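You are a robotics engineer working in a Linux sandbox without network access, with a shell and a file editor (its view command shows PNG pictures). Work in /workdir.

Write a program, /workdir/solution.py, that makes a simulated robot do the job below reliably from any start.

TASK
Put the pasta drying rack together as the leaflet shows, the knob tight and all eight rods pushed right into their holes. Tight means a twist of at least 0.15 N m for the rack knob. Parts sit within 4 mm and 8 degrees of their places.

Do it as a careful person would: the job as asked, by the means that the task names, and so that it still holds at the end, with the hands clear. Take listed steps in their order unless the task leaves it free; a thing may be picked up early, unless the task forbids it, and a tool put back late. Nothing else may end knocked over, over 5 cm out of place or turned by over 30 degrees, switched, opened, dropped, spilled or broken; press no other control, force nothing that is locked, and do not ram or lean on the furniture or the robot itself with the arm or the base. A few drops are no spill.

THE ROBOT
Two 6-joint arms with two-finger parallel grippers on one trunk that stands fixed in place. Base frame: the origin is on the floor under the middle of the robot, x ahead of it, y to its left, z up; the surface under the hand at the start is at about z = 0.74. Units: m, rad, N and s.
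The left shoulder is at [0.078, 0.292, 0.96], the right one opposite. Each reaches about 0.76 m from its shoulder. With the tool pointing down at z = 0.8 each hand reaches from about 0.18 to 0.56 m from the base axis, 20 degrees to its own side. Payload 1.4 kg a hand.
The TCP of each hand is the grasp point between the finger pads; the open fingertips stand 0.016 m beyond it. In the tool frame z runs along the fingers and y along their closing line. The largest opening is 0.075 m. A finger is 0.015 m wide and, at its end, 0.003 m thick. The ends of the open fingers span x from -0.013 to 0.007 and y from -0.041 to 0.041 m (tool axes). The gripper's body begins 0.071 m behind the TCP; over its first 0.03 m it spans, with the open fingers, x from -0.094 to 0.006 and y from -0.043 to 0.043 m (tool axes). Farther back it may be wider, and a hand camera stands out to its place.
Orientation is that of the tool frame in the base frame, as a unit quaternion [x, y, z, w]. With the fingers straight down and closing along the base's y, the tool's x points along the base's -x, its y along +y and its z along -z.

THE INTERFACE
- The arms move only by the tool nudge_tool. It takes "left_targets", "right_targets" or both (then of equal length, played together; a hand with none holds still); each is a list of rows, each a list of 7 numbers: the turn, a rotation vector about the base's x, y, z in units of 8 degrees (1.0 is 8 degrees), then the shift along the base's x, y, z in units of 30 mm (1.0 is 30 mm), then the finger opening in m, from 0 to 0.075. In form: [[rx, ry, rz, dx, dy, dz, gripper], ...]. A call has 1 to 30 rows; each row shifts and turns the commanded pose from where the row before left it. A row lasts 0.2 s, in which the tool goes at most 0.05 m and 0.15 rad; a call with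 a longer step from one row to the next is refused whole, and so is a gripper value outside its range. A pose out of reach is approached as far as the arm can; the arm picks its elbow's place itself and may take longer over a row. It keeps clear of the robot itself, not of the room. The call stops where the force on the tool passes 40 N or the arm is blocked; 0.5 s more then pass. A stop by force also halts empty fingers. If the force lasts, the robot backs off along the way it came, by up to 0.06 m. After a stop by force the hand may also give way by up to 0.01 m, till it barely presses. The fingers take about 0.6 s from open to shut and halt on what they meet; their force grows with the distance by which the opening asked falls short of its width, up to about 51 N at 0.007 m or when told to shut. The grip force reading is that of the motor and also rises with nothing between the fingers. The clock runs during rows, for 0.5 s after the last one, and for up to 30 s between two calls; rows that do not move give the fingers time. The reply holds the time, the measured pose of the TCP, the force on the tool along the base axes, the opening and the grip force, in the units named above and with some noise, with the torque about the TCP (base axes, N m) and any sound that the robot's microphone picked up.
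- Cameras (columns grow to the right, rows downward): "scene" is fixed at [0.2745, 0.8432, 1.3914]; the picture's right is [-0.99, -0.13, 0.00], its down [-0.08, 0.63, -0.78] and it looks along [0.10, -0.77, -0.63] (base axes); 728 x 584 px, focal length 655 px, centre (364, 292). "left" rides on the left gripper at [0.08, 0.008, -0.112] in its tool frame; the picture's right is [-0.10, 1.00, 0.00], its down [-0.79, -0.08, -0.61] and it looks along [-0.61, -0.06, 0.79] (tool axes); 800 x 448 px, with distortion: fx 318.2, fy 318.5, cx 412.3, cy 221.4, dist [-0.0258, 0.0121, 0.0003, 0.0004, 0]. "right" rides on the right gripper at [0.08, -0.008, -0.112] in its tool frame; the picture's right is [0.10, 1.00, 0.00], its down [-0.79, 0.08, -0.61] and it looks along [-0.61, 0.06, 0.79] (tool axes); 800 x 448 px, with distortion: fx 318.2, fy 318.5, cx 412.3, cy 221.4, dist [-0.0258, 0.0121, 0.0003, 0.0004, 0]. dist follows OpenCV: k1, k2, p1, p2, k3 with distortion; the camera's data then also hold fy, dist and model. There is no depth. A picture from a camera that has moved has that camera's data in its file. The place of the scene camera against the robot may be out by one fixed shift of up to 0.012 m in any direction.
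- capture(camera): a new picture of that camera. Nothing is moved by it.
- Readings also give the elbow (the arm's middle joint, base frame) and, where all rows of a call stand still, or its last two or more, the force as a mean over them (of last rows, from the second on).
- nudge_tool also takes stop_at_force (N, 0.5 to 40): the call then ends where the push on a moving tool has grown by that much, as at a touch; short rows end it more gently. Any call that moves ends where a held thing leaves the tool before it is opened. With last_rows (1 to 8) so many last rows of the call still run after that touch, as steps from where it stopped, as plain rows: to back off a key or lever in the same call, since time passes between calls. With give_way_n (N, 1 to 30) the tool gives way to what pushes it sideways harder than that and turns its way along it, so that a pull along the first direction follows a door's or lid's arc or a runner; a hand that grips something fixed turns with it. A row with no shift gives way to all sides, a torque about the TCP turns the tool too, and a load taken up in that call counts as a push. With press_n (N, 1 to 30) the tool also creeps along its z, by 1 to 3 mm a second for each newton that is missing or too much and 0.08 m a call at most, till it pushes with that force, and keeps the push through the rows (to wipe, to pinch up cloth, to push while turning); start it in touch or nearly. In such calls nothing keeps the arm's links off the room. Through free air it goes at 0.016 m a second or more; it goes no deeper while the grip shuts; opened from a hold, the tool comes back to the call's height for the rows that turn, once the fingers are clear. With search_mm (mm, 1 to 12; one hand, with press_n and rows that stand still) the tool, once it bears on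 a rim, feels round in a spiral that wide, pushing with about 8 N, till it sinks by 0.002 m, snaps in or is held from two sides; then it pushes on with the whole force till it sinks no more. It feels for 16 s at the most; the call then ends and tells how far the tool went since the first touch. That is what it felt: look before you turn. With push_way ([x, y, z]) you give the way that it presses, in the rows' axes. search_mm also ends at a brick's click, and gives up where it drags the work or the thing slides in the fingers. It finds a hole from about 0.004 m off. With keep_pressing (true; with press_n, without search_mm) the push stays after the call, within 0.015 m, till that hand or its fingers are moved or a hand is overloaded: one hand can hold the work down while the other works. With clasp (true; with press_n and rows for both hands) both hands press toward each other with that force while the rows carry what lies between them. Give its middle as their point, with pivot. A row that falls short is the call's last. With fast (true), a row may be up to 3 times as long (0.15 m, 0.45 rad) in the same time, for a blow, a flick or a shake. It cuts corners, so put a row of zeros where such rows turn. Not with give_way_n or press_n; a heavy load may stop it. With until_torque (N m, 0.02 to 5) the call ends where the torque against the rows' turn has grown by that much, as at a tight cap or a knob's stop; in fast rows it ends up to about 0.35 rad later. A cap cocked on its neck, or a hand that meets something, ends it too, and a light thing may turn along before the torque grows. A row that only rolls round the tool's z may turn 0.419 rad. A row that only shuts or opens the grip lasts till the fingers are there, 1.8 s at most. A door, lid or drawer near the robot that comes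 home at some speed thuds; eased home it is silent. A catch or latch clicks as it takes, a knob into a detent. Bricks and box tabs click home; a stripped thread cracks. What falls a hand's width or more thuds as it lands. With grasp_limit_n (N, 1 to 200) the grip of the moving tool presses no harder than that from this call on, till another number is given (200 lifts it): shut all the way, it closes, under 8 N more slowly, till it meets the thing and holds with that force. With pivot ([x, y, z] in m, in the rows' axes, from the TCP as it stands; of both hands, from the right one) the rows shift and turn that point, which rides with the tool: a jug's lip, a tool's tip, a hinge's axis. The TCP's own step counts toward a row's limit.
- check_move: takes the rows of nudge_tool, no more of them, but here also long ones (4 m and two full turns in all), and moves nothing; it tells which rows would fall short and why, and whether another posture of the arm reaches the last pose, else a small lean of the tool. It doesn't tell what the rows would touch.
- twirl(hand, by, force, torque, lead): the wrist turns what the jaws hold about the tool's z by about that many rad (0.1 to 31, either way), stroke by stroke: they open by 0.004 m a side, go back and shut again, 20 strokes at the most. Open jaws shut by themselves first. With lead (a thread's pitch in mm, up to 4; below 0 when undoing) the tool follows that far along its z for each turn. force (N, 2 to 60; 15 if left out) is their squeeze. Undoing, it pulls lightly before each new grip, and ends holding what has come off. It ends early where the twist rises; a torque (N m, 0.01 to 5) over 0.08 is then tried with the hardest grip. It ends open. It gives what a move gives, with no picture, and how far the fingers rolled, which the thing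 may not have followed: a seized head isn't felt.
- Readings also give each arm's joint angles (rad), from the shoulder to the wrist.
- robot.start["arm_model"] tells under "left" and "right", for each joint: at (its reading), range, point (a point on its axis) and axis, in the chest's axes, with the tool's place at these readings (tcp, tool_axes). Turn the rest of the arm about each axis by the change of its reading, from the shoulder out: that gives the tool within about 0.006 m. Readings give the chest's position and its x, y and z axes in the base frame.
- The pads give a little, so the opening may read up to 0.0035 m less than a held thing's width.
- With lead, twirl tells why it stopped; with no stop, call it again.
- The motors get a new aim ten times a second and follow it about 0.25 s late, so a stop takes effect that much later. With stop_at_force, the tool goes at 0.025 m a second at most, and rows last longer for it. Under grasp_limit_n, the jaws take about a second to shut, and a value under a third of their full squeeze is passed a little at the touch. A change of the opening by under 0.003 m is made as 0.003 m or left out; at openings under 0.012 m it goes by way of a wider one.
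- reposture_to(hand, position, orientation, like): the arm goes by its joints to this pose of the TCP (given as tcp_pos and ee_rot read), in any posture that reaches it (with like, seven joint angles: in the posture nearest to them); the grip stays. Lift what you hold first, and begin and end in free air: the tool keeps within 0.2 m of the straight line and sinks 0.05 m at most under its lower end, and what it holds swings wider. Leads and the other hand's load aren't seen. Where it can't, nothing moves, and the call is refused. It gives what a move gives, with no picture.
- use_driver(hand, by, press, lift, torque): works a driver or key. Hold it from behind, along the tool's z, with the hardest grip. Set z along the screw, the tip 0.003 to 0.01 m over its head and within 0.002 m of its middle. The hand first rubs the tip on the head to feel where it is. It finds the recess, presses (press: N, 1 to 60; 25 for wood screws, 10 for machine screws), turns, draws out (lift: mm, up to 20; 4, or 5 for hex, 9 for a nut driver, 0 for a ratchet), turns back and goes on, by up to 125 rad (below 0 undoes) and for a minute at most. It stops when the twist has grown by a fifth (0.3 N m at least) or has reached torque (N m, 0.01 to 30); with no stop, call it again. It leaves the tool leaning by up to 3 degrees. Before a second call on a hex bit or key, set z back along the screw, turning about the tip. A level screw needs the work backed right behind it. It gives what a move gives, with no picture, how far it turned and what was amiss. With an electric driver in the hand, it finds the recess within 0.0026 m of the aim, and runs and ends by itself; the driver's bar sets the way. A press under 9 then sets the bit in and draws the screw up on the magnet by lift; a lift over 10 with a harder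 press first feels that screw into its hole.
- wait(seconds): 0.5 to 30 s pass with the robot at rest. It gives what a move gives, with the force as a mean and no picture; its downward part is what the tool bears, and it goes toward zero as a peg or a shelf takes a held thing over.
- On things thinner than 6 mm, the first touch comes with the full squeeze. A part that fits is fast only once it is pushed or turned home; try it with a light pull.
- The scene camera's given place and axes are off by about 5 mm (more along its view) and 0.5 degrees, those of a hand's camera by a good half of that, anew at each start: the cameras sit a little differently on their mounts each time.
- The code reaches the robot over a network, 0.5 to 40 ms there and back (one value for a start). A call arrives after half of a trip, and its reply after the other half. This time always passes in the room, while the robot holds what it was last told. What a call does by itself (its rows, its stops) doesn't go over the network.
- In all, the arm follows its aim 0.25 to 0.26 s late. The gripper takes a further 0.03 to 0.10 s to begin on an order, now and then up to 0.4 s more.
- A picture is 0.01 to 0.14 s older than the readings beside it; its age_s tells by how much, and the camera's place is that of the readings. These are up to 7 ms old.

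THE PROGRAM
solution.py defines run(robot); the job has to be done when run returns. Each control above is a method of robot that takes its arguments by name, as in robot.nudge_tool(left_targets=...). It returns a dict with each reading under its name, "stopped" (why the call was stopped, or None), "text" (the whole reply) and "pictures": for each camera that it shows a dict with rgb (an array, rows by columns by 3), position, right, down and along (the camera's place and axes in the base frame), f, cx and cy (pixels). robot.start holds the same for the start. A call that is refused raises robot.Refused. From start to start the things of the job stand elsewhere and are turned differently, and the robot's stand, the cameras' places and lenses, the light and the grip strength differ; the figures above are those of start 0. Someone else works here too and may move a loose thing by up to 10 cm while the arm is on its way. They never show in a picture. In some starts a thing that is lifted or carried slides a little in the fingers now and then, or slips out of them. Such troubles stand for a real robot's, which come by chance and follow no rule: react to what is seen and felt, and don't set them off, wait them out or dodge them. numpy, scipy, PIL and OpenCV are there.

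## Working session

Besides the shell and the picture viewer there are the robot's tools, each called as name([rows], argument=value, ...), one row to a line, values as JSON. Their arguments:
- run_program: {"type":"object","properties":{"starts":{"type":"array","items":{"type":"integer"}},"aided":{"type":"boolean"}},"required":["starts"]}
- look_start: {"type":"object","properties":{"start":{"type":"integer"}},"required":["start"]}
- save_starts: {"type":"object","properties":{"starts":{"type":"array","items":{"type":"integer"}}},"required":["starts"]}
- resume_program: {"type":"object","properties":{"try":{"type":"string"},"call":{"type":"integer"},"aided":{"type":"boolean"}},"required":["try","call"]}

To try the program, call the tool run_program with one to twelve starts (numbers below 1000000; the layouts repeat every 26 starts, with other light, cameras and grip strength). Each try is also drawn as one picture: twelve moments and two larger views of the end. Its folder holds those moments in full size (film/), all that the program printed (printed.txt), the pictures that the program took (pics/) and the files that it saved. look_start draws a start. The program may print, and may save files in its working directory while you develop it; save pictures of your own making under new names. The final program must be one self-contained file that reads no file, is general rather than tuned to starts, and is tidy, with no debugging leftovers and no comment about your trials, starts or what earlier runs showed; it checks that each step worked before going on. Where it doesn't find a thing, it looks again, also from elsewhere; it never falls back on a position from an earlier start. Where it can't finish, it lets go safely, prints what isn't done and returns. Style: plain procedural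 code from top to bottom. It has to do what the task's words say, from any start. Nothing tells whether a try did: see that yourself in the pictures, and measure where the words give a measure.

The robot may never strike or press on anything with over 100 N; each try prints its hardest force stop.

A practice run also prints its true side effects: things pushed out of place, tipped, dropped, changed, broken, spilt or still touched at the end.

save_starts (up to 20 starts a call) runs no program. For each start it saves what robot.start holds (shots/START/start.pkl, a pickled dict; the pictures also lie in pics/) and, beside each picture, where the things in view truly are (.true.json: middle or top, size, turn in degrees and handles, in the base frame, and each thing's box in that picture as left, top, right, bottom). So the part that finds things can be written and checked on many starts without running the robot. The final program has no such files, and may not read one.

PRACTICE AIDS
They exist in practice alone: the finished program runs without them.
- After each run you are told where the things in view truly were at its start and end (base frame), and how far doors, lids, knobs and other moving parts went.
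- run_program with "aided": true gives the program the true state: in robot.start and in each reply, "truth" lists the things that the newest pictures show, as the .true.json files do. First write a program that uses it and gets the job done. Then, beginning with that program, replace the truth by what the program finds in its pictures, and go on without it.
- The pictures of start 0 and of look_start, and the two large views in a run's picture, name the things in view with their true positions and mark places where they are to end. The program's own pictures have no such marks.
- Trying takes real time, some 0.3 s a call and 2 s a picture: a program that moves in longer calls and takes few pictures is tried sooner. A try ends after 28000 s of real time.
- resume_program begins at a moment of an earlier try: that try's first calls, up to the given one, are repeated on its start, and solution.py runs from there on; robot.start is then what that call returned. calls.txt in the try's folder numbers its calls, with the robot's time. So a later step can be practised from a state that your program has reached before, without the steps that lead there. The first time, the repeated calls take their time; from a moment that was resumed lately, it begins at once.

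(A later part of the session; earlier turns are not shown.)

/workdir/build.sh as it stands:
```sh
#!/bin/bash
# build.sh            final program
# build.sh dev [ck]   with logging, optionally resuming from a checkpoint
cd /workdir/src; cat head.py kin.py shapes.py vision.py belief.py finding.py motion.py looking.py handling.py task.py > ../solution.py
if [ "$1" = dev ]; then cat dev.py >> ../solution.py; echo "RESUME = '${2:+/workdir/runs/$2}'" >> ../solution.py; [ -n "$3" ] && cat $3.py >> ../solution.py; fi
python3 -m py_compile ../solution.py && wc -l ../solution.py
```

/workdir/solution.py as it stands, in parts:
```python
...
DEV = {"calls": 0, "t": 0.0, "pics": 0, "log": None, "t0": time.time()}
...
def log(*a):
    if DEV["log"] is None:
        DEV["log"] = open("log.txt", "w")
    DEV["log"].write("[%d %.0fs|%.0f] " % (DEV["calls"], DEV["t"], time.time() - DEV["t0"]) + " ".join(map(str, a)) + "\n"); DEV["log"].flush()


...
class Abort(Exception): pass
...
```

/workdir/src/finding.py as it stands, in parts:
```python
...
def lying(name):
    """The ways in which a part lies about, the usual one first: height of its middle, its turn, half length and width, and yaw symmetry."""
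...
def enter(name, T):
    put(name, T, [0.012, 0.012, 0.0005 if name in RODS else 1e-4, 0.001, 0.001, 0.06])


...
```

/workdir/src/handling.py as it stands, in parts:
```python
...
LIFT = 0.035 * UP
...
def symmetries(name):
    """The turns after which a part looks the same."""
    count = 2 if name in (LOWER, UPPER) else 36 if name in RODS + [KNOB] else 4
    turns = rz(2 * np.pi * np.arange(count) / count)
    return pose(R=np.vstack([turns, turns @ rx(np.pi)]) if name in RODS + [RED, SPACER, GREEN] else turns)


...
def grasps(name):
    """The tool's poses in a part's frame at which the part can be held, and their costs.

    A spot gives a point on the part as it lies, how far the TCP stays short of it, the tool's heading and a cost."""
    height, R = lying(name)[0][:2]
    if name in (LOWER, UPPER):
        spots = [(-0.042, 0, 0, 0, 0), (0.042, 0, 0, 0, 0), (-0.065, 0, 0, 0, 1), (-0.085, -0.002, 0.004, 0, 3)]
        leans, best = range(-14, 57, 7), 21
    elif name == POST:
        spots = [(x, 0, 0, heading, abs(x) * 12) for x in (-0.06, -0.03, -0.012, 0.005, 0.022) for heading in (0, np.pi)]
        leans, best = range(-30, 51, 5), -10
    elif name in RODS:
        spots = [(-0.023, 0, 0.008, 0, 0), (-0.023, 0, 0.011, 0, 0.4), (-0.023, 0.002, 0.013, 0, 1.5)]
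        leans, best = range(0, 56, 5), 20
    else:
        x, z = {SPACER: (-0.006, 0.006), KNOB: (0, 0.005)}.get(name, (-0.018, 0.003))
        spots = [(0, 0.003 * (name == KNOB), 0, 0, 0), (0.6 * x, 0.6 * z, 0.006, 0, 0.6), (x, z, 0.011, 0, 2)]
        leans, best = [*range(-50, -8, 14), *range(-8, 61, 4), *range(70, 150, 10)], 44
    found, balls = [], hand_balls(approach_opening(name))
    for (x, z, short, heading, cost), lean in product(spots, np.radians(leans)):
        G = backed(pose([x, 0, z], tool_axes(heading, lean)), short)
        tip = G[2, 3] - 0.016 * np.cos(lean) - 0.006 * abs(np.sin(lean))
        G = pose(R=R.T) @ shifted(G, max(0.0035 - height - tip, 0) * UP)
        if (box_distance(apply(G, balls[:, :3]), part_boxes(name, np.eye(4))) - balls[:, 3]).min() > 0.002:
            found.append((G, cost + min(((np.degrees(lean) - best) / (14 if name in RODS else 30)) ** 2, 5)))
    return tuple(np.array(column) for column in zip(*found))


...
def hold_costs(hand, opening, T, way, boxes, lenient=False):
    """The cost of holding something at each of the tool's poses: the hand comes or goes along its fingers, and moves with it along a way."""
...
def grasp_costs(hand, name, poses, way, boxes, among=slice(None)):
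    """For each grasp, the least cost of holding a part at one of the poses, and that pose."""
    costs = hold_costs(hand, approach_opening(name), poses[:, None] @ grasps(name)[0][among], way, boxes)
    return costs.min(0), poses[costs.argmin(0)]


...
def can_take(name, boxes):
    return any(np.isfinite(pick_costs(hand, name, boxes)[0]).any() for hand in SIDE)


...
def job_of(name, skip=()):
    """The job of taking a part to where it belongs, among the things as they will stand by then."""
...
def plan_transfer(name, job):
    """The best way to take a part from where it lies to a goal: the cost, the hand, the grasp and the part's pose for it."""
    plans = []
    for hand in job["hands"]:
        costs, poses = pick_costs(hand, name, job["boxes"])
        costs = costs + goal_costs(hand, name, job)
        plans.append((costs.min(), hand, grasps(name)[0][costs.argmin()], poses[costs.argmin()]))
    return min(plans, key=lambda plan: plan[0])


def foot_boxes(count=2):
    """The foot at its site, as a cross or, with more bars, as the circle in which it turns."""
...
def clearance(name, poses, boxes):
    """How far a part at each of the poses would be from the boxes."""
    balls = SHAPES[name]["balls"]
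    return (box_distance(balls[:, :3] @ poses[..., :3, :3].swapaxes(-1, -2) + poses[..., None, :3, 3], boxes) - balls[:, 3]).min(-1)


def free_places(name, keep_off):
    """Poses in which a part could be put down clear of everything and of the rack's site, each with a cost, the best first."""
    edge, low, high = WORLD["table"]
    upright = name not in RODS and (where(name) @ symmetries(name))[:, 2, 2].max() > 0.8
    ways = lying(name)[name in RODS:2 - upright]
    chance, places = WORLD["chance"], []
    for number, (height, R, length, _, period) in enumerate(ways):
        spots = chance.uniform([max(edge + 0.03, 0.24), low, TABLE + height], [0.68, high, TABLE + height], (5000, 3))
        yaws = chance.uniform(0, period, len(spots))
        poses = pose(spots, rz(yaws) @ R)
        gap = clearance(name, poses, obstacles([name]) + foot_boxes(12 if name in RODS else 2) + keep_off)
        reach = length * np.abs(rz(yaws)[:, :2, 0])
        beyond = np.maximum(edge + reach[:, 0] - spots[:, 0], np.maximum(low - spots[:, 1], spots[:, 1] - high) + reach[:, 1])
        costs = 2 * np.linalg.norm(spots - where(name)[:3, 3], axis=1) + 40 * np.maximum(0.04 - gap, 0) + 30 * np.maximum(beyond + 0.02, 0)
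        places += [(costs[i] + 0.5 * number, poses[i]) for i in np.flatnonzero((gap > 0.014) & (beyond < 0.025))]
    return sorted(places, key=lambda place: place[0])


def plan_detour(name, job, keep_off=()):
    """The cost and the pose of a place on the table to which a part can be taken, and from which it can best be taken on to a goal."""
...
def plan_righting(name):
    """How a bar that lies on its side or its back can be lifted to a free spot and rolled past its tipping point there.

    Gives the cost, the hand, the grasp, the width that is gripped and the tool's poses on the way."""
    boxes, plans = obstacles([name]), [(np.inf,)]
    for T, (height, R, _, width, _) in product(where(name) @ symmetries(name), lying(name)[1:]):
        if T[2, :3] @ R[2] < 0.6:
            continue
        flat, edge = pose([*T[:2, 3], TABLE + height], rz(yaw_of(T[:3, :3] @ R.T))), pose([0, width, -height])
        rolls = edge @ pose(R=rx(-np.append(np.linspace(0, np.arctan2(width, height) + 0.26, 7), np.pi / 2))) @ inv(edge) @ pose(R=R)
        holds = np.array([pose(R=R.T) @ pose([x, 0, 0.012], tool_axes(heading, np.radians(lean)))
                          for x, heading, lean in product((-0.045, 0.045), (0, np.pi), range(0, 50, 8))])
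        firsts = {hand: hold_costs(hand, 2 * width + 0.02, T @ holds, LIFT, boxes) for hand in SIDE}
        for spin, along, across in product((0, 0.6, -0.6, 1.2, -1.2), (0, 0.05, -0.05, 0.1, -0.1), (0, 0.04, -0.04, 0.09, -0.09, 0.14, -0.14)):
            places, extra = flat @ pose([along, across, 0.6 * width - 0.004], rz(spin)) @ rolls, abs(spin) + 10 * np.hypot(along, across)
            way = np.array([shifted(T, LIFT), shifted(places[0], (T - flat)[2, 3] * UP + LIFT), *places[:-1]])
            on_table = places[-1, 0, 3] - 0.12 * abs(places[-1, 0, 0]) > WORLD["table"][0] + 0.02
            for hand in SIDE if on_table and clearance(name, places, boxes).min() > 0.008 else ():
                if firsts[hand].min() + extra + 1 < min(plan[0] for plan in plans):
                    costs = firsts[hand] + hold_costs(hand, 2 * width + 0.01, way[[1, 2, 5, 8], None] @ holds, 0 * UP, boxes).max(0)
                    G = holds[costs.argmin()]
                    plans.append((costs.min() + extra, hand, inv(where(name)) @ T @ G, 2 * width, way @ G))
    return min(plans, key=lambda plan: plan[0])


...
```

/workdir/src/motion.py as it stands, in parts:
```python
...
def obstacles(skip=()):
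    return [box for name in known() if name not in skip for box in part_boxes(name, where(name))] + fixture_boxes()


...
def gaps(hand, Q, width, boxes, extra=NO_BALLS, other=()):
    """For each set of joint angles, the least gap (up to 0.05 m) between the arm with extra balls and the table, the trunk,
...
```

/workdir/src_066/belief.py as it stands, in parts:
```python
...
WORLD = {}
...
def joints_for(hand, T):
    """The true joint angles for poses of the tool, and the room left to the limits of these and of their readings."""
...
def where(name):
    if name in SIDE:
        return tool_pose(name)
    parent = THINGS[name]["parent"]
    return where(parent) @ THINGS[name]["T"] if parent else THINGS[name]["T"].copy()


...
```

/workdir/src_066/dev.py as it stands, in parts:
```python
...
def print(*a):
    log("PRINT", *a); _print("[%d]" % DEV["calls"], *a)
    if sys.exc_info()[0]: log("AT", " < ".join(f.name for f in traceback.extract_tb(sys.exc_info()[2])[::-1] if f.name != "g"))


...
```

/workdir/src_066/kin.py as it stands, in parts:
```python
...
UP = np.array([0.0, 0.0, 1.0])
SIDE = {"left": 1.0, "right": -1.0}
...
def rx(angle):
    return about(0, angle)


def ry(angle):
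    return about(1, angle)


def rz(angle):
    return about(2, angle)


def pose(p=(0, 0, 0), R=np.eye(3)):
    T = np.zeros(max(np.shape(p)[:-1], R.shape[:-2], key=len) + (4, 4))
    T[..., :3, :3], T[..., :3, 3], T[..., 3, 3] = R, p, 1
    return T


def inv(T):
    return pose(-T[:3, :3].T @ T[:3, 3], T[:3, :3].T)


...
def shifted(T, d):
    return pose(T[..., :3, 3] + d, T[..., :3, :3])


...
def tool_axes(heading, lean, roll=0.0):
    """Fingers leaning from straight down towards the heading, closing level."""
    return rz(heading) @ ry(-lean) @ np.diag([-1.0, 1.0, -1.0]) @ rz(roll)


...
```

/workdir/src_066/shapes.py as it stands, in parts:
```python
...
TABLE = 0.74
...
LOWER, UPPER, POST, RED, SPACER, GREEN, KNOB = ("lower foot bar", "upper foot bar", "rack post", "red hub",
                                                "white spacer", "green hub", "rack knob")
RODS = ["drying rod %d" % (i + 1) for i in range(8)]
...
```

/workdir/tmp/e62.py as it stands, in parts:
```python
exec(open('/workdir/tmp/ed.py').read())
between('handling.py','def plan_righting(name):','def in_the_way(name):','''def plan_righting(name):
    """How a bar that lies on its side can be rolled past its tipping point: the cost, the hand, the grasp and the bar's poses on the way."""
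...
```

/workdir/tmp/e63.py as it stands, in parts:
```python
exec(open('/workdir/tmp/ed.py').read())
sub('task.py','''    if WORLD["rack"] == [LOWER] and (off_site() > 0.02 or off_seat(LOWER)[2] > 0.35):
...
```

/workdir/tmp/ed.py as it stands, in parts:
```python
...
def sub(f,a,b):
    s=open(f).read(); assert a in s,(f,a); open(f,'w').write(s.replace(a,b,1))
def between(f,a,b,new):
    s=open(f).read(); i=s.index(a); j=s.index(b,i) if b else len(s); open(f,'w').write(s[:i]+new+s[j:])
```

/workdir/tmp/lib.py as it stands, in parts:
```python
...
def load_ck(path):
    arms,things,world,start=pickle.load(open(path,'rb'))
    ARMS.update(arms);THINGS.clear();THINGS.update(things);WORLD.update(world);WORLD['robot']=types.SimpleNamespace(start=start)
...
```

```bash
cd /workdir; cat > tmp/e1.py <<'E'
exec(open('/workdir/tmp/ed.py').read())
sub('handling.py','*range(70, 150, 10)], 44','*range(70, 260 if name == KNOB else 150, 10)], 44')
E
python3 tmp/e1.py; cat > tmp/t4.py <<'E'
exec(open('/workdir/tmp/lib.py').read())
def sh(T): return '%s up %s'%((1e3*T[:3,3]).round(1),T[2,:3].round(2))
load_ck('/workdir/tmp/f_d.pkl'); name=UPPER; T=where(name); R=rx(np.pi/2)
print(T, WORLD['table'])
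holds = np.array([pose(R=R.T) @ pose([x, 0, 0.012], tool_axes(heading, np.radians(lean))) for x, heading, lean in product((-0.045, 0.045), (0, np.pi), range(0, 50, 8))])
for hand in SIDE:
    print(hold_costs(hand,0.048,T@holds,LIFT,obstacles([name])))
    Q,room=joints_for(hand,T@holds); print(room, gaps(hand,Q,0.048,obstacles([name])))
for k in 'bc':
    load_ck('/workdir/tmp/f_%s.pkl'%k); name=KNOB; WORLD['failures']=0
    for step in range(4):
        t0=time.time(); d=plan_transfer(name,job_of(name))[0]; c,T=plan_detour(name,job_of(name)); print(k,'take',can_take(name,obstacles([name])),'direct',d,'detour',c,T is not None and sh(T),'%.1fs'%(time.time()-t0))
        if T is None or d<5: break
        enter(name,T)
E
OMP_NUM_THREADS=1 python3 tmp/t4.py; sed -n 80,170p src/kin.py
```

```text
[[-0.255 -0.151  0.955  0.386]
 [ 0.948  0.154  0.278  0.025]
 [-0.189  0.977  0.104  0.784]
 [ 0.     0.     0.     1.   ]] (np.float64(0.24300000000000008), np.float64(-0.4283060426829629), np.float64(0.45865186922860673))
[  inf   inf   inf   inf   inf   inf   inf 0.182 0.122 0.098 0.092 0.097 0.111 0.132   inf   inf   inf   inf   inf   inf   inf 0.079 0.071 0.073 0.085 0.106 0.137   inf]
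[-0.481 -0.514 -0.555 -0.601 -0.653 -0.709 -0.769  0.206  0.255  0.298  0.336  0.37   0.399  0.423 -0.325 -0.37  -0.423 -0.482 -0.547 -0.615 -0.687  0.321  0.356  0.388  0.418  0.444  0.467  0.486] [ 0.018  0.018  0.018  0.019  0.019  0.019  0.023  0.019  0.019  0.019  0.02   0.02   0.021  0.007  0.029  0.029  0.029  0.03   0.03   0.03   0.029  0.03   0.03   0.03   0.031  0.027  0.009 -0.005]
[0.238 0.159 0.124 0.115 0.123 0.147 0.187 3.143   inf   inf   inf   inf   inf   inf   inf 0.598 0.257 0.176 0.15  0.153 0.175   inf   inf   inf   inf   inf   inf   inf]
[ 0.196  0.226  0.251  0.272  0.29   0.305  0.316  0.072  0.001 -0.079 -0.172 -0.28  -0.403 -0.583  0.054  0.124  0.173  0.211  0.242  0.268  0.29  -0.107 -0.172 -0.248 -0.335 -0.535 -1.111 -1.698] [0.018 0.018 0.018 0.019 0.019 0.019 0.02  0.019 0.019 0.019 0.02  0.02  0.021 0.01  0.029 0.029 0.029 0.03  0.03  0.03  0.029 0.03  0.03  0.03  0.031 0.029 0.026 0.009]
b take True direct inf detour inf False 12.5s
c take True direct inf detour inf False 14.5s
def step_between(A, B):
    return np.concatenate([B[:3, 3] - A[:3, 3], turn_vector(B[:3, :3] @ A[:3, :3].T)])


def wrap(a, period=2 * np.pi):
    return (a + period / 2) % period - period / 2


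def tool_axes(heading, lean, roll=0.0):
    """Fingers leaning from straight down towards the heading, closing level."""
    return rz(heading) @ ry(-lean) @ np.diag([-1.0, 1.0, -1.0]) @ rz(roll)


# ---------------------------------------------------------------- the arms

LOW = np.array([-2.583, -1.535, 0.035, -1.535, 0.035, -2.059])
HIGH = np.array([3.019, 2.059, 3.054, 1.535, 3.106, 2.059])
UPPER_ARM, FOREARM, WRIST, HAND, HAND_OFFSET = 0.264, np.array([0.245, 0.06]), 0.074, 0.1663, 0.044
STRAIGHT = np.arctan2(FOREARM[1], FOREARM[0])
FLANGE = np.array([[0.0, 0, 1], [0, 1, 0], [-1, 0, 0]])


def arm_base(hand):
    return np.array([0.06, 0.3 * SIDE[hand], 0.96])


def bearing(hand, point):
    return np.arctan2(point[1] - arm_base(hand)[1], point[0] - arm_base(hand)[0])


def chain(hand, q):
    """Points and axes of the six joints, and the tool's pose."""
    s, q = SIDE[hand], np.asarray(q)
    R = rz(-s * q[..., 0])
    points, axes = [arm_base(hand) + 0 * R[..., 0]], [-s * R[..., 2]]
    points.append(points[0] + 0.02 * R[..., 0])
    axes += [R[..., 1]] * 3
    R = R @ ry(q[..., 1])
    points.append(points[1] + UPPER_ARM * R[..., 2])
    R = R @ ry(q[..., 2] - np.pi / 2)
    points.append(points[2] + FOREARM[0] * R[..., 0] + FOREARM[1] * R[..., 2])
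    R = R @ ry(q[..., 3])
    points.append(points[3] + WRIST * R[..., 0])
    axes.append(s * R[..., 2])
    R = R @ rz(s * (q[..., 4] - np.pi / 2))
    points.append(points[4])
    axes.append(-s * R[..., 0])
    R = R @ rx(-s * q[..., 5]) @ FLANGE
    return np.stack(points, -2), np.stack(axes, -2), pose(points[4] + HAND * R[..., 2] + HAND_OFFSET * R[..., 0], R)


def forward(hand, q):
    return chain(hand, q)[2]


def jacobian(hand, q, point=(0, 0, 0)):
    """How a point that rides with the tool, and the tool's turn, follow the joints."""
    points, axes, T = chain(hand, q)
    return np.vstack([cross(axes, apply(T, point) - points).T, axes.T])


def limit_room(q):
    return np.minimum(q - LOW, HIGH - q).min(-1)


def solve_arm(hand, T):
    """Joint angles for a tool pose and the room (rad) left to the nearest limit; below 0: out of reach."""
    s = SIDE[hand]
    w = T[..., :3, 3] - HAND * T[..., :3, 2] - HAND_OFFSET * T[..., :3, 0] - arm_base(hand)
    swing = np.arctan2(w[..., 1], w[..., 0])
    M = rz(-swing) @ T[..., :3, :3] @ FLANGE.T
    pitch = np.arctan2(-M[..., 2, 0], M[..., 0, 0])
    yaw = np.arcsin(np.clip(M[..., 1, 0], -1, 1))
    roll = np.arctan2(-M[..., 1, 2], M[..., 1, 1])
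    r = np.hypot(w[..., 0], w[..., 1]) - 0.02 - WRIST * np.cos(pitch)
    z = w[..., 2] + WRIST * np.sin(pitch)
    fore = np.linalg.norm(FOREARM)
    c = (r * r + z * z - UPPER_ARM ** 2 - fore ** 2) / (2 * UPPER_ARM * fore)
    bend = np.arccos(np.clip(c, -1, 1))
    shoulder = np.arctan2(r, z) - np.arctan2(fore * np.sin(bend), UPPER_ARM + fore * np.cos(bend))
    elbow = bend + STRAIGHT
    q = np.stack([-s * swing, shoulder, elbow, wrap(pitch - shoulder - elbow + np.pi / 2), np.pi / 2 + s * yaw, -s * roll], -1)
    return q, np.minimum(limit_room(q), 3 * (1 - c))
```

```bash
cd /workdir; cat > tmp/e1.py <<'E'
exec(open('/workdir/tmp/ed.py').read())
sub('handling.py','*range(70, 260 if name == KNOB else 150, 10)], 44','*range(70, 150, 10), *(148, 155, 238, 245) * (name == KNOB)], 44')
between('handling.py','''        for spin, along, across in product((0, 0.6''','''    return min(plans, key=lambda plan: plan[0])


def in_the_way''','''        moves = WORLD["chance"].normal(0, 1, (1500, 3)) * np.linspace(0, [0.16, 0.16, 1.2], 1500)
        places = (flat @ pose(moves * [1, 1, 0] + (0.6 * width - 0.004) * UP, rz(moves[:, 2])))[:, None] @ rolls
        extra = np.abs(moves[:, 2]) + 10 * np.hypot(moves[:, 0], moves[:, 1])
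        inside = places[:, -1, 0, 3] - 0.12 * np.abs(places[:, -1, 0, 0]) > WORLD["table"][0] + 0.02
        free = np.flatnonzero(inside & (clearance(name, places[:, [0, -1]], boxes).min(1) > 0.008))
        for i, hand in product(free[np.argsort(extra[free])], SIDE):
            if firsts[hand].min() + extra[i] + 1 < min(plan[0] for plan in plans):
                way = np.array([shifted(T, LIFT), shifted(places[i, 0], (T - flat)[2, 3] * UP + LIFT), *places[i, :-1]])
                costs = firsts[hand] + hold_costs(hand, 2 * width + 0.01, way[[1, 2, 5, 8], None] @ holds, 0 * UP, boxes).max(0)
                G = holds[costs.argmin()]
                plans.append((costs.min() + extra[i], hand, inv(where(name)) @ T @ G, 2 * width, way @ G))
''')
E
python3 tmp/e1.py; cat > tmp/t4.py <<'E'
exec(open('/workdir/tmp/lib.py').read())
def sh(T): return '%s up %s'%((1e3*T[:3,3]).round(1),T[2,:3].round(2))
for f in ('/workdir/tmp/f_d.pkl','/workdir/tmp/f_a.pkl','/workdir/runs/062_start328/ck/073_m.pkl'):
    load_ck(f); name=UPPER
    t0=time.time(); p=plan_righting(name); print('  righting',sh(where(name)),p[:2],len(p)>1 and (p[3],sh(p[4][0]),sh(p[4][-1])),'%.1fs'%(time.time()-t0))
for k in 'bc':
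    load_ck('/workdir/tmp/f_%s.pkl'%k); name=KNOB; WORLD['failures']=0
    for step in range(4):
        t0=time.time(); d=plan_transfer(name,job_of(name))[0]; c,T=plan_detour(name,job_of(name)); print(k,'take',can_take(name,obstacles([name])),'direct',d,'detour',c,T is not None and sh(T),'%.1fs'%(time.time()-t0))
        if T is None or d<5: break
        enter(name,T)
E
OMP_NUM_THREADS=1 python3 tmp/t4.py
```

```text
  righting [386.1  25.  784.5] up [-0.19  0.98  0.1 ] (np.float64(3.367583033144995), 'right') (0.028, '[372.8  69.6 822.7] up [-0.48 -0.1  -0.87]', '[477.8 -95.8 775.7] up [-0.41 -0.76 -0.49]') 0.1s
  righting [ 506.8 -110.8  754.2] up [-0. -0. -1.] (np.float64(2.0726774767544427), 'right') (0.04, '[ 503.7 -155.7  801.3] up [-0.14  0.   -0.99]', '[ 476.7 -154.7  775.7] up [-0.05 -0.94 -0.34]') 5.3sTraceback (most recent call last):
  File "/workdir/tmp/t4.py", line 5, in <module>
    t0=time.time(); p=plan_righting(name); print('  righting',sh(where(name)),p[:2],len(p)>1 and (p[3],sh(p[4][0]),sh(p[4][-1])),'%.1fs'%(time.time()-t0))
                      ~~~~~~~~~~~~~^^^^^^
  File "handling", line 305, in plan_righting
  File "belief", line 122, in where
KeyError: 'upper foot bar'
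```

```bash
cd /workdir; ls runs/062_start328/ck | head -5; sed -i 's/(1500, 3)) \* np.linspace(0, \[0.16, 0.16, 1.2\], 1500)/(400, 3)) * np.linspace(0, [0.16, 0.16, 1.2], 400)/' src/handling.py; F=$(ls runs/062_start328/ck | grep _m | sed -n 2p); sed -i "s#073_m.pkl#$F#" tmp/t4.py; OMP_NUM_THREADS=1 python3 tmp/t4.py
```

```text
072.pkl
073_m.pkl
076_m.pkl
085.pkl
086_m.pkl
  righting [386.1  25.  784.5] up [-0.19  0.98  0.1 ] (np.float64(3.949184651257804), 'right') (0.028, '[395.8 -15.8 839.7] up [-0.48 -0.1  -0.87]', '[552.3 -61.  775.7] up [-0.41 -0.76 -0.49]') 0.1s
  righting [ 506.8 -110.8  754.2] up [-0. -0. -1.] (np.float64(2.042777778251429), 'right') (0.04, '[ 503.7 -155.7  801.3] up [ 0.  0. -1.]', '[ 479.  -161.6  775.7] up [ 0.   -0.94 -0.34]') 1.3s
  righting [355.2 118.1 760. ] up [-0.  1. -0.] (np.float64(1.729072643586508), 'right') (0.028, '[400.2 117.1 807. ] up [-0.74 -0.   -0.67]', '[422.8 113.4 775.7] up [-0.48  0.76 -0.43]') 0.0s
b take True direct inf detour inf False 12.3s
c take False direct inf detour inf False 0.3s
```

```bash
cd /workdir; cat > tmp/t4.py <<'E'
exec(open('/workdir/tmp/lib.py').read())
load_ck('/workdir/tmp/f_b.pkl'); name=KNOB; WORLD['failures']=0
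G=grasps(name)[0]; lean=np.degrees(np.arctan2(G[:,0,2],-G[:,2,2]))%360
T0=where(name)
def feas(T,boxes):
    c=np.minimum(*[grasp_costs(h,name,T@symmetries(name),LIFT,boxes)[0] for h in SIDE])
    return sorted(set(lean[np.isfinite(c)].round().astype(int).tolist()))
print(sorted(set(lean.round().astype(int).tolist())))
print('pick',feas(T0,obstacles([name])))
for x,y in ((0.3,-0.25),(0.35,-0.1),(0.45,-0.25),(0.55,-0.25),(0.62,-0.2)):
    print(x,y,'back',feas(pose([x,y,TABLE+0.016],rx(np.pi)),[]),'\n   up',feas(pose([x,y,TABLE+0.016]),[]))
    s=set()
    for yaw in np.arange(0,6.28,0.3): s|=set(feas(pose([x,y,TABLE+0.0155],rz(yaw)@lying(name)[1][1]),[]))
    print('   side',sorted(s))
E
OMP_NUM_THREADS=1 python3 tmp/t4.py
```

```text
[0, 4, 8, 12, 16, 20, 24, 28, 32, 36, 40, 44, 48, 52, 56, 60, 70, 80, 90, 100, 110, 120, 130, 140, 148, 155, 238, 245, 310, 324, 338, 352, 356]
pick [148, 155]
0.3 -0.25 back [148, 155] 
   up [0, 4, 8, 12, 16, 20, 24, 28, 32, 36, 40, 44, 48, 52, 324, 338, 352, 356]
   side [44, 48, 52, 56, 60, 70, 80, 90, 100, 110, 120, 130, 238, 245, 310, 324]
0.35 -0.1 back [148, 155] 
   up [0, 4, 8, 12, 16, 20, 24, 28, 32, 36, 40, 44, 48, 52, 324, 338, 352, 356]
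   side [44, 48, 52, 56, 60, 70, 80, 90, 100, 110, 120, 130, 238, 245, 310, 324]
0.45 -0.25 back [148, 155] 
   up [0, 4, 8, 12, 16, 20, 24, 28, 32, 36, 40, 44, 48, 52, 324, 338, 352, 356]
   side [44, 48, 52, 56, 60, 70, 80, 90, 100, 110, 120, 130, 238, 245, 310, 324]
0.55 -0.25 back [148, 155] 
   up [0, 4, 8, 12, 16, 20, 24, 28, 32, 36, 40, 44, 48, 52, 324, 338, 352, 356]
   side [44, 48, 52, 56, 60, 70, 80, 90, 100, 110, 120, 130, 238, 245, 310, 324]
0.62 -0.2 back [148, 155] 
   up [24, 28, 32, 36, 40, 44, 48, 52, 324]
   side [48, 52, 56, 60, 70, 80, 90, 100, 110, 120, 130, 238, 245, 310, 324]
```

```bash
cd /workdir; sed -i 's/\*(148, 155, 238, 245) \* (name == KNOB)/*(224, 228, 232) * (name == KNOB)/' src/handling.py; cat >> tmp/t4.py <<'E'
def sh(T): return '%s up %s'%((1e3*T[:3,3]).round(1),T[2,:3].round(2))
for k in 'bc':
    load_ck('/workdir/tmp/f_%s.pkl'%k); name=KNOB; WORLD['failures']=0
    for step in range(4):
        t0=time.time(); d=plan_transfer(name,job_of(name))[0]; c,T=plan_detour(name,job_of(name)); print(k,'take',can_take(name,obstacles([name])),'direct',d,'detour',c,T is not None and sh(T),'%.1fs'%(time.time()-t0))
        if T is None or d<5: break
        enter(name,T)
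E
OMP_NUM_THREADS=1 python3 tmp/t4.py | cut -c1-150
```

```text
[0, 4, 8, 12, 16, 20, 24, 28, 32, 36, 40, 44, 48, 52, 56, 60, 70, 80, 90, 100, 110, 120, 130, 140, 224, 228, 232, 310, 324, 338, 352, 356]
pick [224, 228]
0.3 -0.25 back [224, 228] 
   up [0, 4, 8, 12, 16, 20, 24, 28, 32, 36, 40, 44, 48, 52, 324, 338, 352, 356]
   side [44, 48, 52, 56, 60, 70, 80, 90, 100, 110, 120, 130, 310, 324]
0.35 -0.1 back [224, 228] 
   up [0, 4, 8, 12, 16, 20, 24, 28, 32, 36, 40, 44, 48, 52, 324, 338, 352, 356]
   side [44, 48, 52, 56, 60, 70, 80, 90, 100, 110, 120, 130, 310, 324]
0.45 -0.25 back [224, 228] 
   up [0, 4, 8, 12, 16, 20, 24, 28, 32, 36, 40, 44, 48, 52, 324, 338, 352, 356]
   side [44, 48, 52, 56, 60, 70, 80, 90, 100, 110, 120, 130, 310, 324]
0.55 -0.25 back [224, 228] 
   up [0, 4, 8, 12, 16, 20, 24, 28, 32, 36, 40, 44, 48, 52, 324, 338, 352, 356]
   side [44, 48, 52, 56, 60, 70, 80, 90, 100, 110, 120, 130, 310, 324]
0.62 -0.2 back [224, 228] 
   up [24, 28, 32, 36, 40, 44, 48, 52, 324]
   side [48, 52, 56, 60, 70, 80, 90, 100, 110, 120, 130, 310, 324]
b take True direct inf detour inf False 11.7s
c take True direct inf detour inf False 13.5s
```

```bash
cd /workdir; cat > tmp/e1.py <<'E'
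exec(open('/workdir/tmp/ed.py').read())
sub('handling.py','''each with a cost, the best first."""
    edge, low, high = WORLD["table"]
    upright = name not in RODS and (where(name) @ symmetries(name))[:, 2, 2].max() > 0.8
    ways = lying(name)[name in RODS:2 - upright]
''','''each with a cost, the best first.

    No one hold turns the knob from its head right onto its side, so it is let go on a slant and sinks the rest of the way."""
    edge, low, high = WORLD["table"]
    upright = (where(name) @ symmetries(name))[:, 2, 2].max()
    ways = lying(name)[1:] if name in RODS else lying(name)[:1 if upright > 0.8 else 2]
    if name == KNOB and upright < -0.8:
        ways = [(0.018, ry(np.pi / 2 + 0.2), *ways[1][2:])]
''')
E
python3 tmp/e1.py; OMP_NUM_THREADS=1 python3 tmp/t4.py | tail -7 | cut -c1-150; for r in 066_start343 066_start348 066_start350 066_start351 066_start352 066_start353 066_start349 065_start287; do echo $r $(grep -E "DROP|slipped" runs/$r/log.txt | cut -d' ' -f1,3,4 | tr '\n' ' ') :: $(ls runs/$r/ck | grep -v _m | tr '\n' ' ' | sed 's/.pkl//g'); done
```

```text
0.62 -0.2 back [224, 228] 
   up [24, 28, 32, 36, 40, 44, 48, 52, 324]
   side [48, 52, 56, 60, 70, 80, 90, 100, 110, 120, 130, 310, 324]
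b take True direct inf detour 7.662644685417693 [ 366.  -276.7  758. ] up [-0.98  0.   -0.2 ] 3.0s
b take True direct 1.2384389018728548 detour 3.107430888135452 [ 394.4 -231.   755.5] up [-1.    0.    0.09] 10.2s
c take True direct inf detour 26.835070029029442 [ 366.2 -148.7  758. ] up [-0.98  0.   -0.2 ] 4.9s
c take True direct 1.6473017121385867 detour 3.4334876180230482 [ 363.8 -174.6  755.5] up [-1.    0.    0.09] 12.6s
066_start343 [48 DROP LO [81 DROP UP [97 DROP UP [187 DROP PO [203 DROP PO [261 DROP RE [309 DROP SP [363 DROP GR [403 DROP KN :: 011 027 038 046 053 061 069 079 086 095 102 107 112 117 127 136 152 161 176 192 201 208 216 250 259 266 274 298 307 314 324 351 361 368 376 392 401 408 413 418 423 428 433 438 448
066_start348 [22 DROP UP [38 DROP UP [54 DROP LO [113 DROP PO [128 DROP PO [206 DROP RE [292 DROP GR [336 DROP KN :: 011 027 043 052 059 068 076 085 103 118 126 133 149 158 195 204 211 220 252 261 279 290 297 305 325 334 341 346 351 356 361 366 371 376
066_start350 [38 DROP UP :: 011 020 028 036 043 061 079 097 115 133 151 169
066_start351 [22 DROP UP [50 DROP LO [88 DROP UP :: 011 027 038 048 055 069 077 086 093
066_start352 [21 DROP RE [74 DROP UP :: 011 026 045 054 062 072 079
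066_start353 [39 DROP GR [66 DROP LO [114 DROP UP :: 011 029 044 056 064 071 087 096 104 112 119
066_start349 [21 DROP UP [51 DROP PO [65 DROP PO [169 DROP RE :: 011 026 041 056 070 078 086 095 115 124 158 167 174
065_start287 :: 011 027 035 043 052 075 081 089 118 127 152 161 180 189 193 244 295 346 397
```

```bash
cd /workdir; cat > src/x10.py <<'E'
_ns2 = next_step
def next_step():
    DEV.setdefault("first", len(WORLD["rack"]))
    if KNOB in WORLD["rack"] or len(WORLD["rack"]) > max(DEV["first"], 1):
        log("ENOUGH"); raise Abort()
    _ns2()
DEV["fails"] = 7
E
./build.sh dev 066_start350/ck/043.pkl,066_start351/ck/093.pkl,066_start352/ck/079.pkl,066_start353/ck/119.pkl,066_start349/ck/174.pkl,066_start343/ck/102.pkl,066_start348/ck/341.pkl,065_start287/ck/193.pkl x10; grep -n "RESUME" solution.py | tail -2
```

```text
3168 ../solution.py
3152:        if RESUME: resume(robot, "/workdir/runs/" + [r for r in RESUME.replace("/workdir/runs/", "").split(",") if r.split("/")[0].split("_")[1] == os.getcwd().split("_")[-1]][0])
3161:RESUME = '/workdir/runs/066_start350/ck/043.pkl,066_start351/ck/093.pkl,066_start352/ck/079.pkl,066_start353/ck/119.pkl,066_start349/ck/174.pkl,066_start343/ck/102.pkl,066_start348/ck/341.pkl,065_start287/ck/193.pkl'
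```

resume_program(try="066_start350", call=43, aided=true)

```text
start 350: the program ran to its end; ended at 190 s after 85 calls; force stops 0; side effects: none; picture: runs/067_start350/film.png
truly, at the start (base frame, m): lower foot bar middle [0.48, -0.113, 0.754], turned -98.0 degrees; upper foot bar middle [0.599, -0.006, 0.754], turned 72.0 degrees; rack post middle [0.418, 0.157, 0.753], turned -91.0 degrees; red hub middle [0.33, 0.02, 0.752], turned 40.0 degrees; white spacer middle [0.304, -0.168, 0.757], turned -70.0 degrees; green hub middle [0.39, -0.281, 0.752], turned -7.0 degrees; drying rod middle [0.341, 0.278, 0.759], turned -87.0 degrees; drying rod middle [0.383, 0.28, 0.759], turned -87.0 degrees; drying rod middle [0.425, 0.282, 0.759], turned -87.0 degrees; drying rod middle [0.467, 0.285, 0.759], turned -87.0 degrees; drying rod middle [0.325, -0.412, 0.759], turned -119.0 degrees; drying rod middle [0.361, -0.433, 0.759], turned -119.0 degrees; drying rod middle [0.399, -0.454, 0.759], turned -119.0 degrees; drying rod middle [0.435, -0.475, 0.759], turned -119.0 degrees; rack knob middle [0.609, -0.242, 0.756], turned 164.0 degrees; rod rest middle [0.404, 0.281, 0.75], turned -87.0 degrees
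truly, at the end (base frame, m): lower foot bar middle [0.42, 0.027, 0.754], turned -139.0 degrees; upper foot bar middle [0.42, 0.027, 0.754], turned -49.0 degrees; rack post middle [0.418, 0.157, 0.753], turned -91.0 degrees; red hub middle [0.33, 0.02, 0.752], turned 40.0 degrees; white spacer middle [0.304, -0.168, 0.757], turned -70.0 degrees; green hub middle [0.39, -0.281, 0.752], turned -7.0 degrees; drying rod middle [0.341, 0.278, 0.759], turned -87.0 degrees; drying rod middle [0.383, 0.28, 0.759], turned -87.0 degrees; drying rod middle [0.425, 0.282, 0.759], turned -87.0 degrees; drying rod middle [0.467, 0.285, 0.759], turned -87.0 degrees; drying rod middle [0.325, -0.412, 0.759], turned -119.0 degrees; drying rod middle [0.361, -0.433, 0.759], turned -119.0 degrees; drying rod middle [0.399, -0.454, 0.759], turned -119.0 degrees; drying rod middle [0.435, -0.475, 0.759], turned -119.0 degrees; rack knob middle [0.609, -0.242, 0.756], turned 164.0 degrees; rod rest middle [0.404, 0.281, 0.75], turned -87.0 degrees
```

resume_program(try="066_start352", call=79, aided=true)

```text
start 352: the program ran to its end; ended at 185 s after 44 calls; force stops 0; side effects: none; picture: runs/068_start352/film.png
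truly, at the start (base frame, m): lower foot bar middle [0.572, -0.025, 0.754], turned 42.0 degrees; upper foot bar middle [0.298, -0.006, 0.754], turned -90.0 degrees; rack post middle [0.416, 0.242, 0.753], turned -86.0 degrees; red hub middle [0.405, -0.008, 0.752], turned 150.0 degrees; white spacer middle [0.415, -0.086, 0.757], turned -160.0 degrees; green hub middle [0.406, 0.153, 0.752], turned -173.0 degrees; drying rod middle [0.37, 0.373, 0.759], turned -79.0 degrees; drying rod middle [0.411, 0.381, 0.759], turned -79.0 degrees; drying rod middle [0.453, 0.389, 0.759], turned -79.0 degrees; drying rod middle [0.494, 0.396, 0.759], turned -79.0 degrees; drying rod middle [0.366, -0.321, 0.759], turned -113.0 degrees; drying rod middle [0.405, -0.337, 0.759], turned -113.0 degrees; drying rod middle [0.444, -0.354, 0.759], turned -113.0 degrees; drying rod middle [0.483, -0.37, 0.759], turned -113.0 degrees; rack knob middle [0.585, -0.177, 0.756], turned -104.0 degrees; rod rest middle [0.425, -0.346, 0.75], turned -113.0 degrees
truly, at the end (base frame, m): lower foot bar middle [0.434, 0.008, 0.754], turned 45.0 degrees; upper foot bar middle [0.434, 0.008, 0.754], turned 135.0 degrees; rack post middle [0.416, 0.242, 0.753], turned -86.0 degrees; red hub middle [0.409, -0.177, 0.752], turned -178.0 degrees; white spacer middle [0.416, -0.087, 0.757], turned -160.0 degrees; green hub middle [0.406, 0.153, 0.752], turned -173.0 degrees; drying rod middle [0.37, 0.373, 0.759], turned -79.0 degrees; drying rod middle [0.411, 0.381, 0.759], turned -79.0 degrees; drying rod middle [0.453, 0.389, 0.759], turned -79.0 degrees; drying rod middle [0.494, 0.396, 0.759], turned -79.0 degrees; drying rod middle [0.366, -0.321, 0.759], turned -113.0 degrees; drying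 rod middle [0.405, -0.337, 0.759], turned -113.0 degrees; drying rod middle [0.444, -0.354, 0.759], turned -113.0 degrees; drying rod middle [0.483, -0.37, 0.759], turned -113.0 degrees; rack knob middle [0.585, -0.177, 0.756], turned -104.0 degrees; rod rest middle [0.432, 0.385, 0.75], turned -79.0 degrees
```

resume_program(try="066_start351", call=93, aided=true)

```text
start 351: the program ran to its end; ended at 204 s after 44 calls; force stops 0; side effects: none; picture: runs/069_start351/film.png
truly, at the start (base frame, m): lower foot bar middle [0.579, 0.06, 0.754], turned -106.0 degrees; upper foot bar middle [0.436, 0.053, 0.754], turned -97.0 degrees; rack post middle [0.576, 0.31, 0.753], turned -93.0 degrees; red hub middle [0.498, -0.159, 0.752], turned -91.0 degrees; white spacer middle [0.719, 0.118, 0.757], turned -144.0 degrees; green hub middle [0.699, -0.118, 0.752], turned 96.0 degrees; drying rod middle [0.453, 0.454, 0.759], turned -95.0 degrees; drying rod middle [0.495, 0.45, 0.759], turned -95.0 degrees; drying rod middle [0.538, 0.446, 0.759], turned -95.0 degrees; drying rod middle [0.58, 0.443, 0.759], turned -95.0 degrees; drying rod middle [0.426, -0.282, 0.759], turned -90.0 degrees; drying rod middle [0.468, -0.282, 0.759], turned -90.0 degrees; drying rod middle [0.511, -0.282, 0.759], turned -90.0 degrees; drying rod middle [0.553, -0.282, 0.759], turned -90.0 degrees; rack knob middle [0.692, 0.039, 0.756], turned -5.0 degrees; rod rest middle [0.489, -0.282, 0.75], turned -90.0 degrees
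truly, at the end (base frame, m): lower foot bar middle [0.472, 0.005, 0.754], turned -136.0 degrees; upper foot bar middle [0.472, 0.005, 0.754], turned -46.0 degrees; rack post middle [0.576, 0.31, 0.753], turned -93.0 degrees; red hub middle [0.498, -0.159, 0.752], turned -91.0 degrees; white spacer middle [0.652, 0.108, 0.757], turned -130.0 degrees; green hub middle [0.699, -0.118, 0.752], turned 96.0 degrees; drying rod middle [0.453, 0.454, 0.759], turned -95.0 degrees; drying rod middle [0.495, 0.45, 0.759], turned -95.0 degrees; drying rod middle [0.538, 0.446, 0.759], turned -95.0 degrees; drying rod middle [0.58, 0.443, 0.759], turned -95.0 degrees; drying rod middle [0.426, -0.282, 0.759], turned -90.0 degrees; drying rod middle [0.553, -0.282, 0.759], turned -90.0 degrees; rack knob middle [0.692, 0.039, 0.756], turned -5.0 degrees; rod rest middle [0.489, -0.282, 0.75], turned -90.0 degrees; rod rest middle [0.517, 0.448, 0.75], turned -95.0 degrees
```

```bash
cd /workdir; for r in 067_start350 068_start352 069_start351; do echo == $r; grep -vE "  see|  move|STEP|grip" runs/$r/log.txt | cut -c1-130; done
```

```text
== 067_start350
[51 82s|35]   enter UP [ 506.5 -111.4  754. ] [131.7 122.7   0. ]
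[51 82s|36]   seated ('UP', np.False_, [160.6, 0.0, 179.1])
[51 82s|36] MAKE_WAY UP
[51 82s|37] RIGHT_BAR UP right [-45.   0. -12.] [  -0.    0. -180.] 0.04 
[58 97s|54] FORGET UP
[63 110s|82]   enter UP [ 471.7 -119.1  760. ] [73.9 61.5 61.5]
[64 110s|87]   seated ('UP', np.False_, [153.2, 6.0, 100.4])
[64 110s|87] MAKE_WAY UP
[64 110s|87] RIGHT_BAR UP right [-45.  12.   0.] [ -16.7  118.7 -118.7] 0.028 
[69 124s|97] FORGET UP
[74 134s|118]   enter UP [ 433.4 -114.   754. ] [ 0.   0.  78.6]
[75 134s|121]   seated ('UP', np.False_, [140.8, 0.0, 52.3])
[75 134s|121] MOVE_ASIDE UP
[75 134s|121] PICK UP 
[75 134s|121] TAKE_HOLD right UP [-42.    0.    6.6] [  0. 159.   0.]
[84 148s|134] SET_DOWN UP [ 488.5 -147.9  754. ] [ 0.   0.  16.5]
[92 157s|148]   seated ('UP', np.False_, [185.4, 0.0, 65.2])
[92 157s|148] PICK UP 
[92 157s|148] TAKE_HOLD right UP [42.   0.   6.6] [  0. 159.   0.]
[100 165s|160] FIT_ON UP
[127 189s|208]   seated ('UP', np.True_, [0.4, -0.4, 0.4])
[127 189s|208] JOIN_RACK UP
[127 189s|208] ENOUGH
== 068_start352
[82 118s|18]   seated ('UP', np.False_, [44.2, 30.7, 82.7])
[82 118s|18] MAKE_WAY UP
[82 118s|18] RIGHT_BAR UP right [-45.  12.  -0.] [ -37.9  104.1 -104.1] 0.028 
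[89 139s|39] FORGET UP
[94 152s|63]   enter UP [543.9  -9.5 754. ] [ 0.   0.  67.4]
[95 152s|67]   seated ('UP', np.False_, [115.3, -0.1, 67.4])
[95 152s|67] PICK UP 
[95 152s|67] TAKE_HOLD right UP [-42.    0.    6.4] [  0. 152.   0.]
[103 164s|81] FIT_ON UP
[122 185s|120]   seated ('UP', np.True_, [0.1, -0.1, 0.6])
[122 185s|120] JOIN_RACK UP
[122 185s|120] ENOUGH
== 069_start351
[96 151s|15]   seated ('UP', np.False_, [47.6, 31.5, 35.7])
[96 151s|15] MOVE_ASIDE UP
[96 151s|15] PICK UP 
[96 151s|15] TAKE_HOLD left UP [-42.    0.    6.4] [  0. 152.   0.]
[104 169s|33]   search_in_hand (True, 'left', '[-29.6  -0.2  23.7] [   0.9 -153.6    0.3]')
[104 169s|33] SET_DOWN UP [480.6 178.3 754. ] [  0.    0.  164.1]
[112 178s|49]   seated ('UP', np.False_, [178.6, -0.0, 29.8])
[112 178s|49] PICK UP 
[112 178s|49] TAKE_HOLD left UP [-42.    0.    6.6] [  0. 159.   0.]
[121 187s|62] FIT_ON UP
[136 203s|96]   seated ('UP', np.True_, [0.1, -0.1, 0.3])
[136 203s|96] JOIN_RACK UP
[136 203s|96] ENOUGH
```

resume_program(try="066_start348", call=341, aided=true)

```text
start 348: the program ran to its end; ended at 480 s after 54 calls; force stops 0; side effects: none; picture: runs/070_start348/film.png
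truly, at the start (base frame, m): lower foot bar middle [0.535, 0.069, 0.754], turned -91.0 degrees; upper foot bar middle [0.426, 0.059, 0.754], turned 77.0 degrees; rack post middle [0.535, 0.243, 0.753], turned -90.0 degrees; red hub middle [0.641, 0.089, 0.752], turned 99.0 degrees; white spacer middle [0.341, -0.234, 0.757], turned -48.0 degrees; green hub middle [0.672, -0.226, 0.752], turned 43.0 degrees; drying rod middle [0.473, 0.395, 0.759], turned -112.0 degrees; drying rod middle [0.512, 0.379, 0.759], turned -112.0 degrees; drying rod middle [0.552, 0.363, 0.759], turned -112.0 degrees; drying rod middle [0.591, 0.347, 0.759], turned -112.0 degrees; drying rod middle [0.419, -0.239, 0.759], turned -100.0 degrees; drying rod middle [0.46, -0.246, 0.759], turned -100.0 degrees; drying rod middle [0.502, -0.253, 0.759], turned -100.0 degrees; drying rod middle [0.544, -0.26, 0.759], turned -100.0 degrees; rack knob middle [0.639, -0.029, 0.756], turned 6.0 degrees; rod rest middle [0.481, -0.249, 0.75], turned -100.0 degrees
truly, at the end (base frame, m): lower foot bar middle [0.429, 0.013, 0.754], turned 46.0 degrees; upper foot bar middle [0.429, 0.013, 0.754], turned 136.0 degrees; rack post middle [0.429, 0.013, 0.876], turned 46.0 degrees; red hub middle [0.429, 0.013, 0.93], turned 136.0 degrees; white spacer middle [0.429, 0.013, 0.959], turned -43.0 degrees; green hub middle [0.429, 0.013, 0.988], turned 1.0 degrees; drying rod middle [0.473, 0.395, 0.759], turned -112.0 degrees; drying rod middle [0.512, 0.379, 0.759], turned -112.0 degrees; drying rod middle [0.552, 0.363, 0.759], turned -112.0 degrees; drying rod middle [0.591, 0.347, 0.759], turned -112.0 degrees; drying rod middle [0.46, -0.246, 0.759], turned -100.0 degrees; drying rod middle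 [0.502, -0.253, 0.759], turned -100.0 degrees; drying rod middle [0.544, -0.26, 0.759], turned -100.0 degrees; rack knob middle [0.429, 0.013, 1.022], turned -157.0 degrees; rod rest middle [0.481, -0.249, 0.75], turned -100.0 degrees; rod rest middle [0.532, 0.371, 0.75], turned -112.0 degrees
[344] Setback: the rack knob is not where it was
```

resume_program(try="065_start287", call=193, aided=true)

```text
start 287: the program ran to its end; ended at 377 s after 70 calls; force stops 0; side effects: none; picture: runs/071_start287/film.png
truly, at the start (base frame, m): lower foot bar middle [0.412, 0.089, 0.754], turned 94.0 degrees; upper foot bar middle [0.327, 0.03, 0.754], turned -90.0 degrees; rack post middle [0.388, 0.266, 0.753], turned -91.0 degrees; red hub middle [0.292, -0.14, 0.752], turned 172.0 degrees; white spacer middle [0.505, -0.027, 0.757], turned 60.0 degrees; green hub middle [0.548, -0.142, 0.752], turned -143.0 degrees; drying rod middle [0.299, 0.436, 0.759], turned -124.0 degrees; drying rod middle [0.334, 0.412, 0.759], turned -124.0 degrees; drying rod middle [0.369, 0.388, 0.759], turned -124.0 degrees; drying rod middle [0.404, 0.364, 0.759], turned -124.0 degrees; drying rod middle [0.29, -0.281, 0.759], turned -94.0 degrees; drying rod middle [0.332, -0.284, 0.759], turned -94.0 degrees; drying rod middle [0.375, -0.286, 0.759], turned -94.0 degrees; drying rod middle [0.417, -0.289, 0.759], turned -94.0 degrees; rod rest middle [0.353, -0.285, 0.75], turned -94.0 degrees; rod rest middle [0.351, 0.4, 0.75], turned -124.0 degrees
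truly, at the end (base frame, m): lower foot bar middle [0.407, 0.005, 0.754], turned 46.0 degrees; upper foot bar middle [0.407, 0.005, 0.754], turned -44.0 degrees; rack post middle [0.407, 0.005, 0.876], turned -134.0 degrees; red hub middle [0.407, 0.005, 0.93], turned -134.0 degrees; white spacer middle [0.406, 0.005, 0.959], turned 45.0 degrees; green hub middle [0.407, 0.005, 0.988], turned -179.0 degrees; drying rod middle [0.299, 0.436, 0.759], turned -124.0 degrees; drying rod middle [0.334, 0.412, 0.759], turned -124.0 degrees; drying rod middle [0.369, 0.388, 0.759], turned -124.0 degrees; drying rod middle [0.404, 0.364, 0.759], turned -124.0 degrees; drying rod middle [0.29, -0.281, 0.759], turned -94.0 degrees; drying rod middle [0.332, -0.284, 0.759], turned -94.0 degrees; drying rod middle [0.375, -0.286, 0.759], turned -94.0 degrees; drying rod middle [0.417, -0.289, 0.759], turned -94.0 degrees; rack knob middle [0.641, -0.115, 0.756], turned 172.0 degrees; rod rest middle [0.353, -0.285, 0.75], turned -94.0 degrees
[231] Setback: the green hub is not where it was
```

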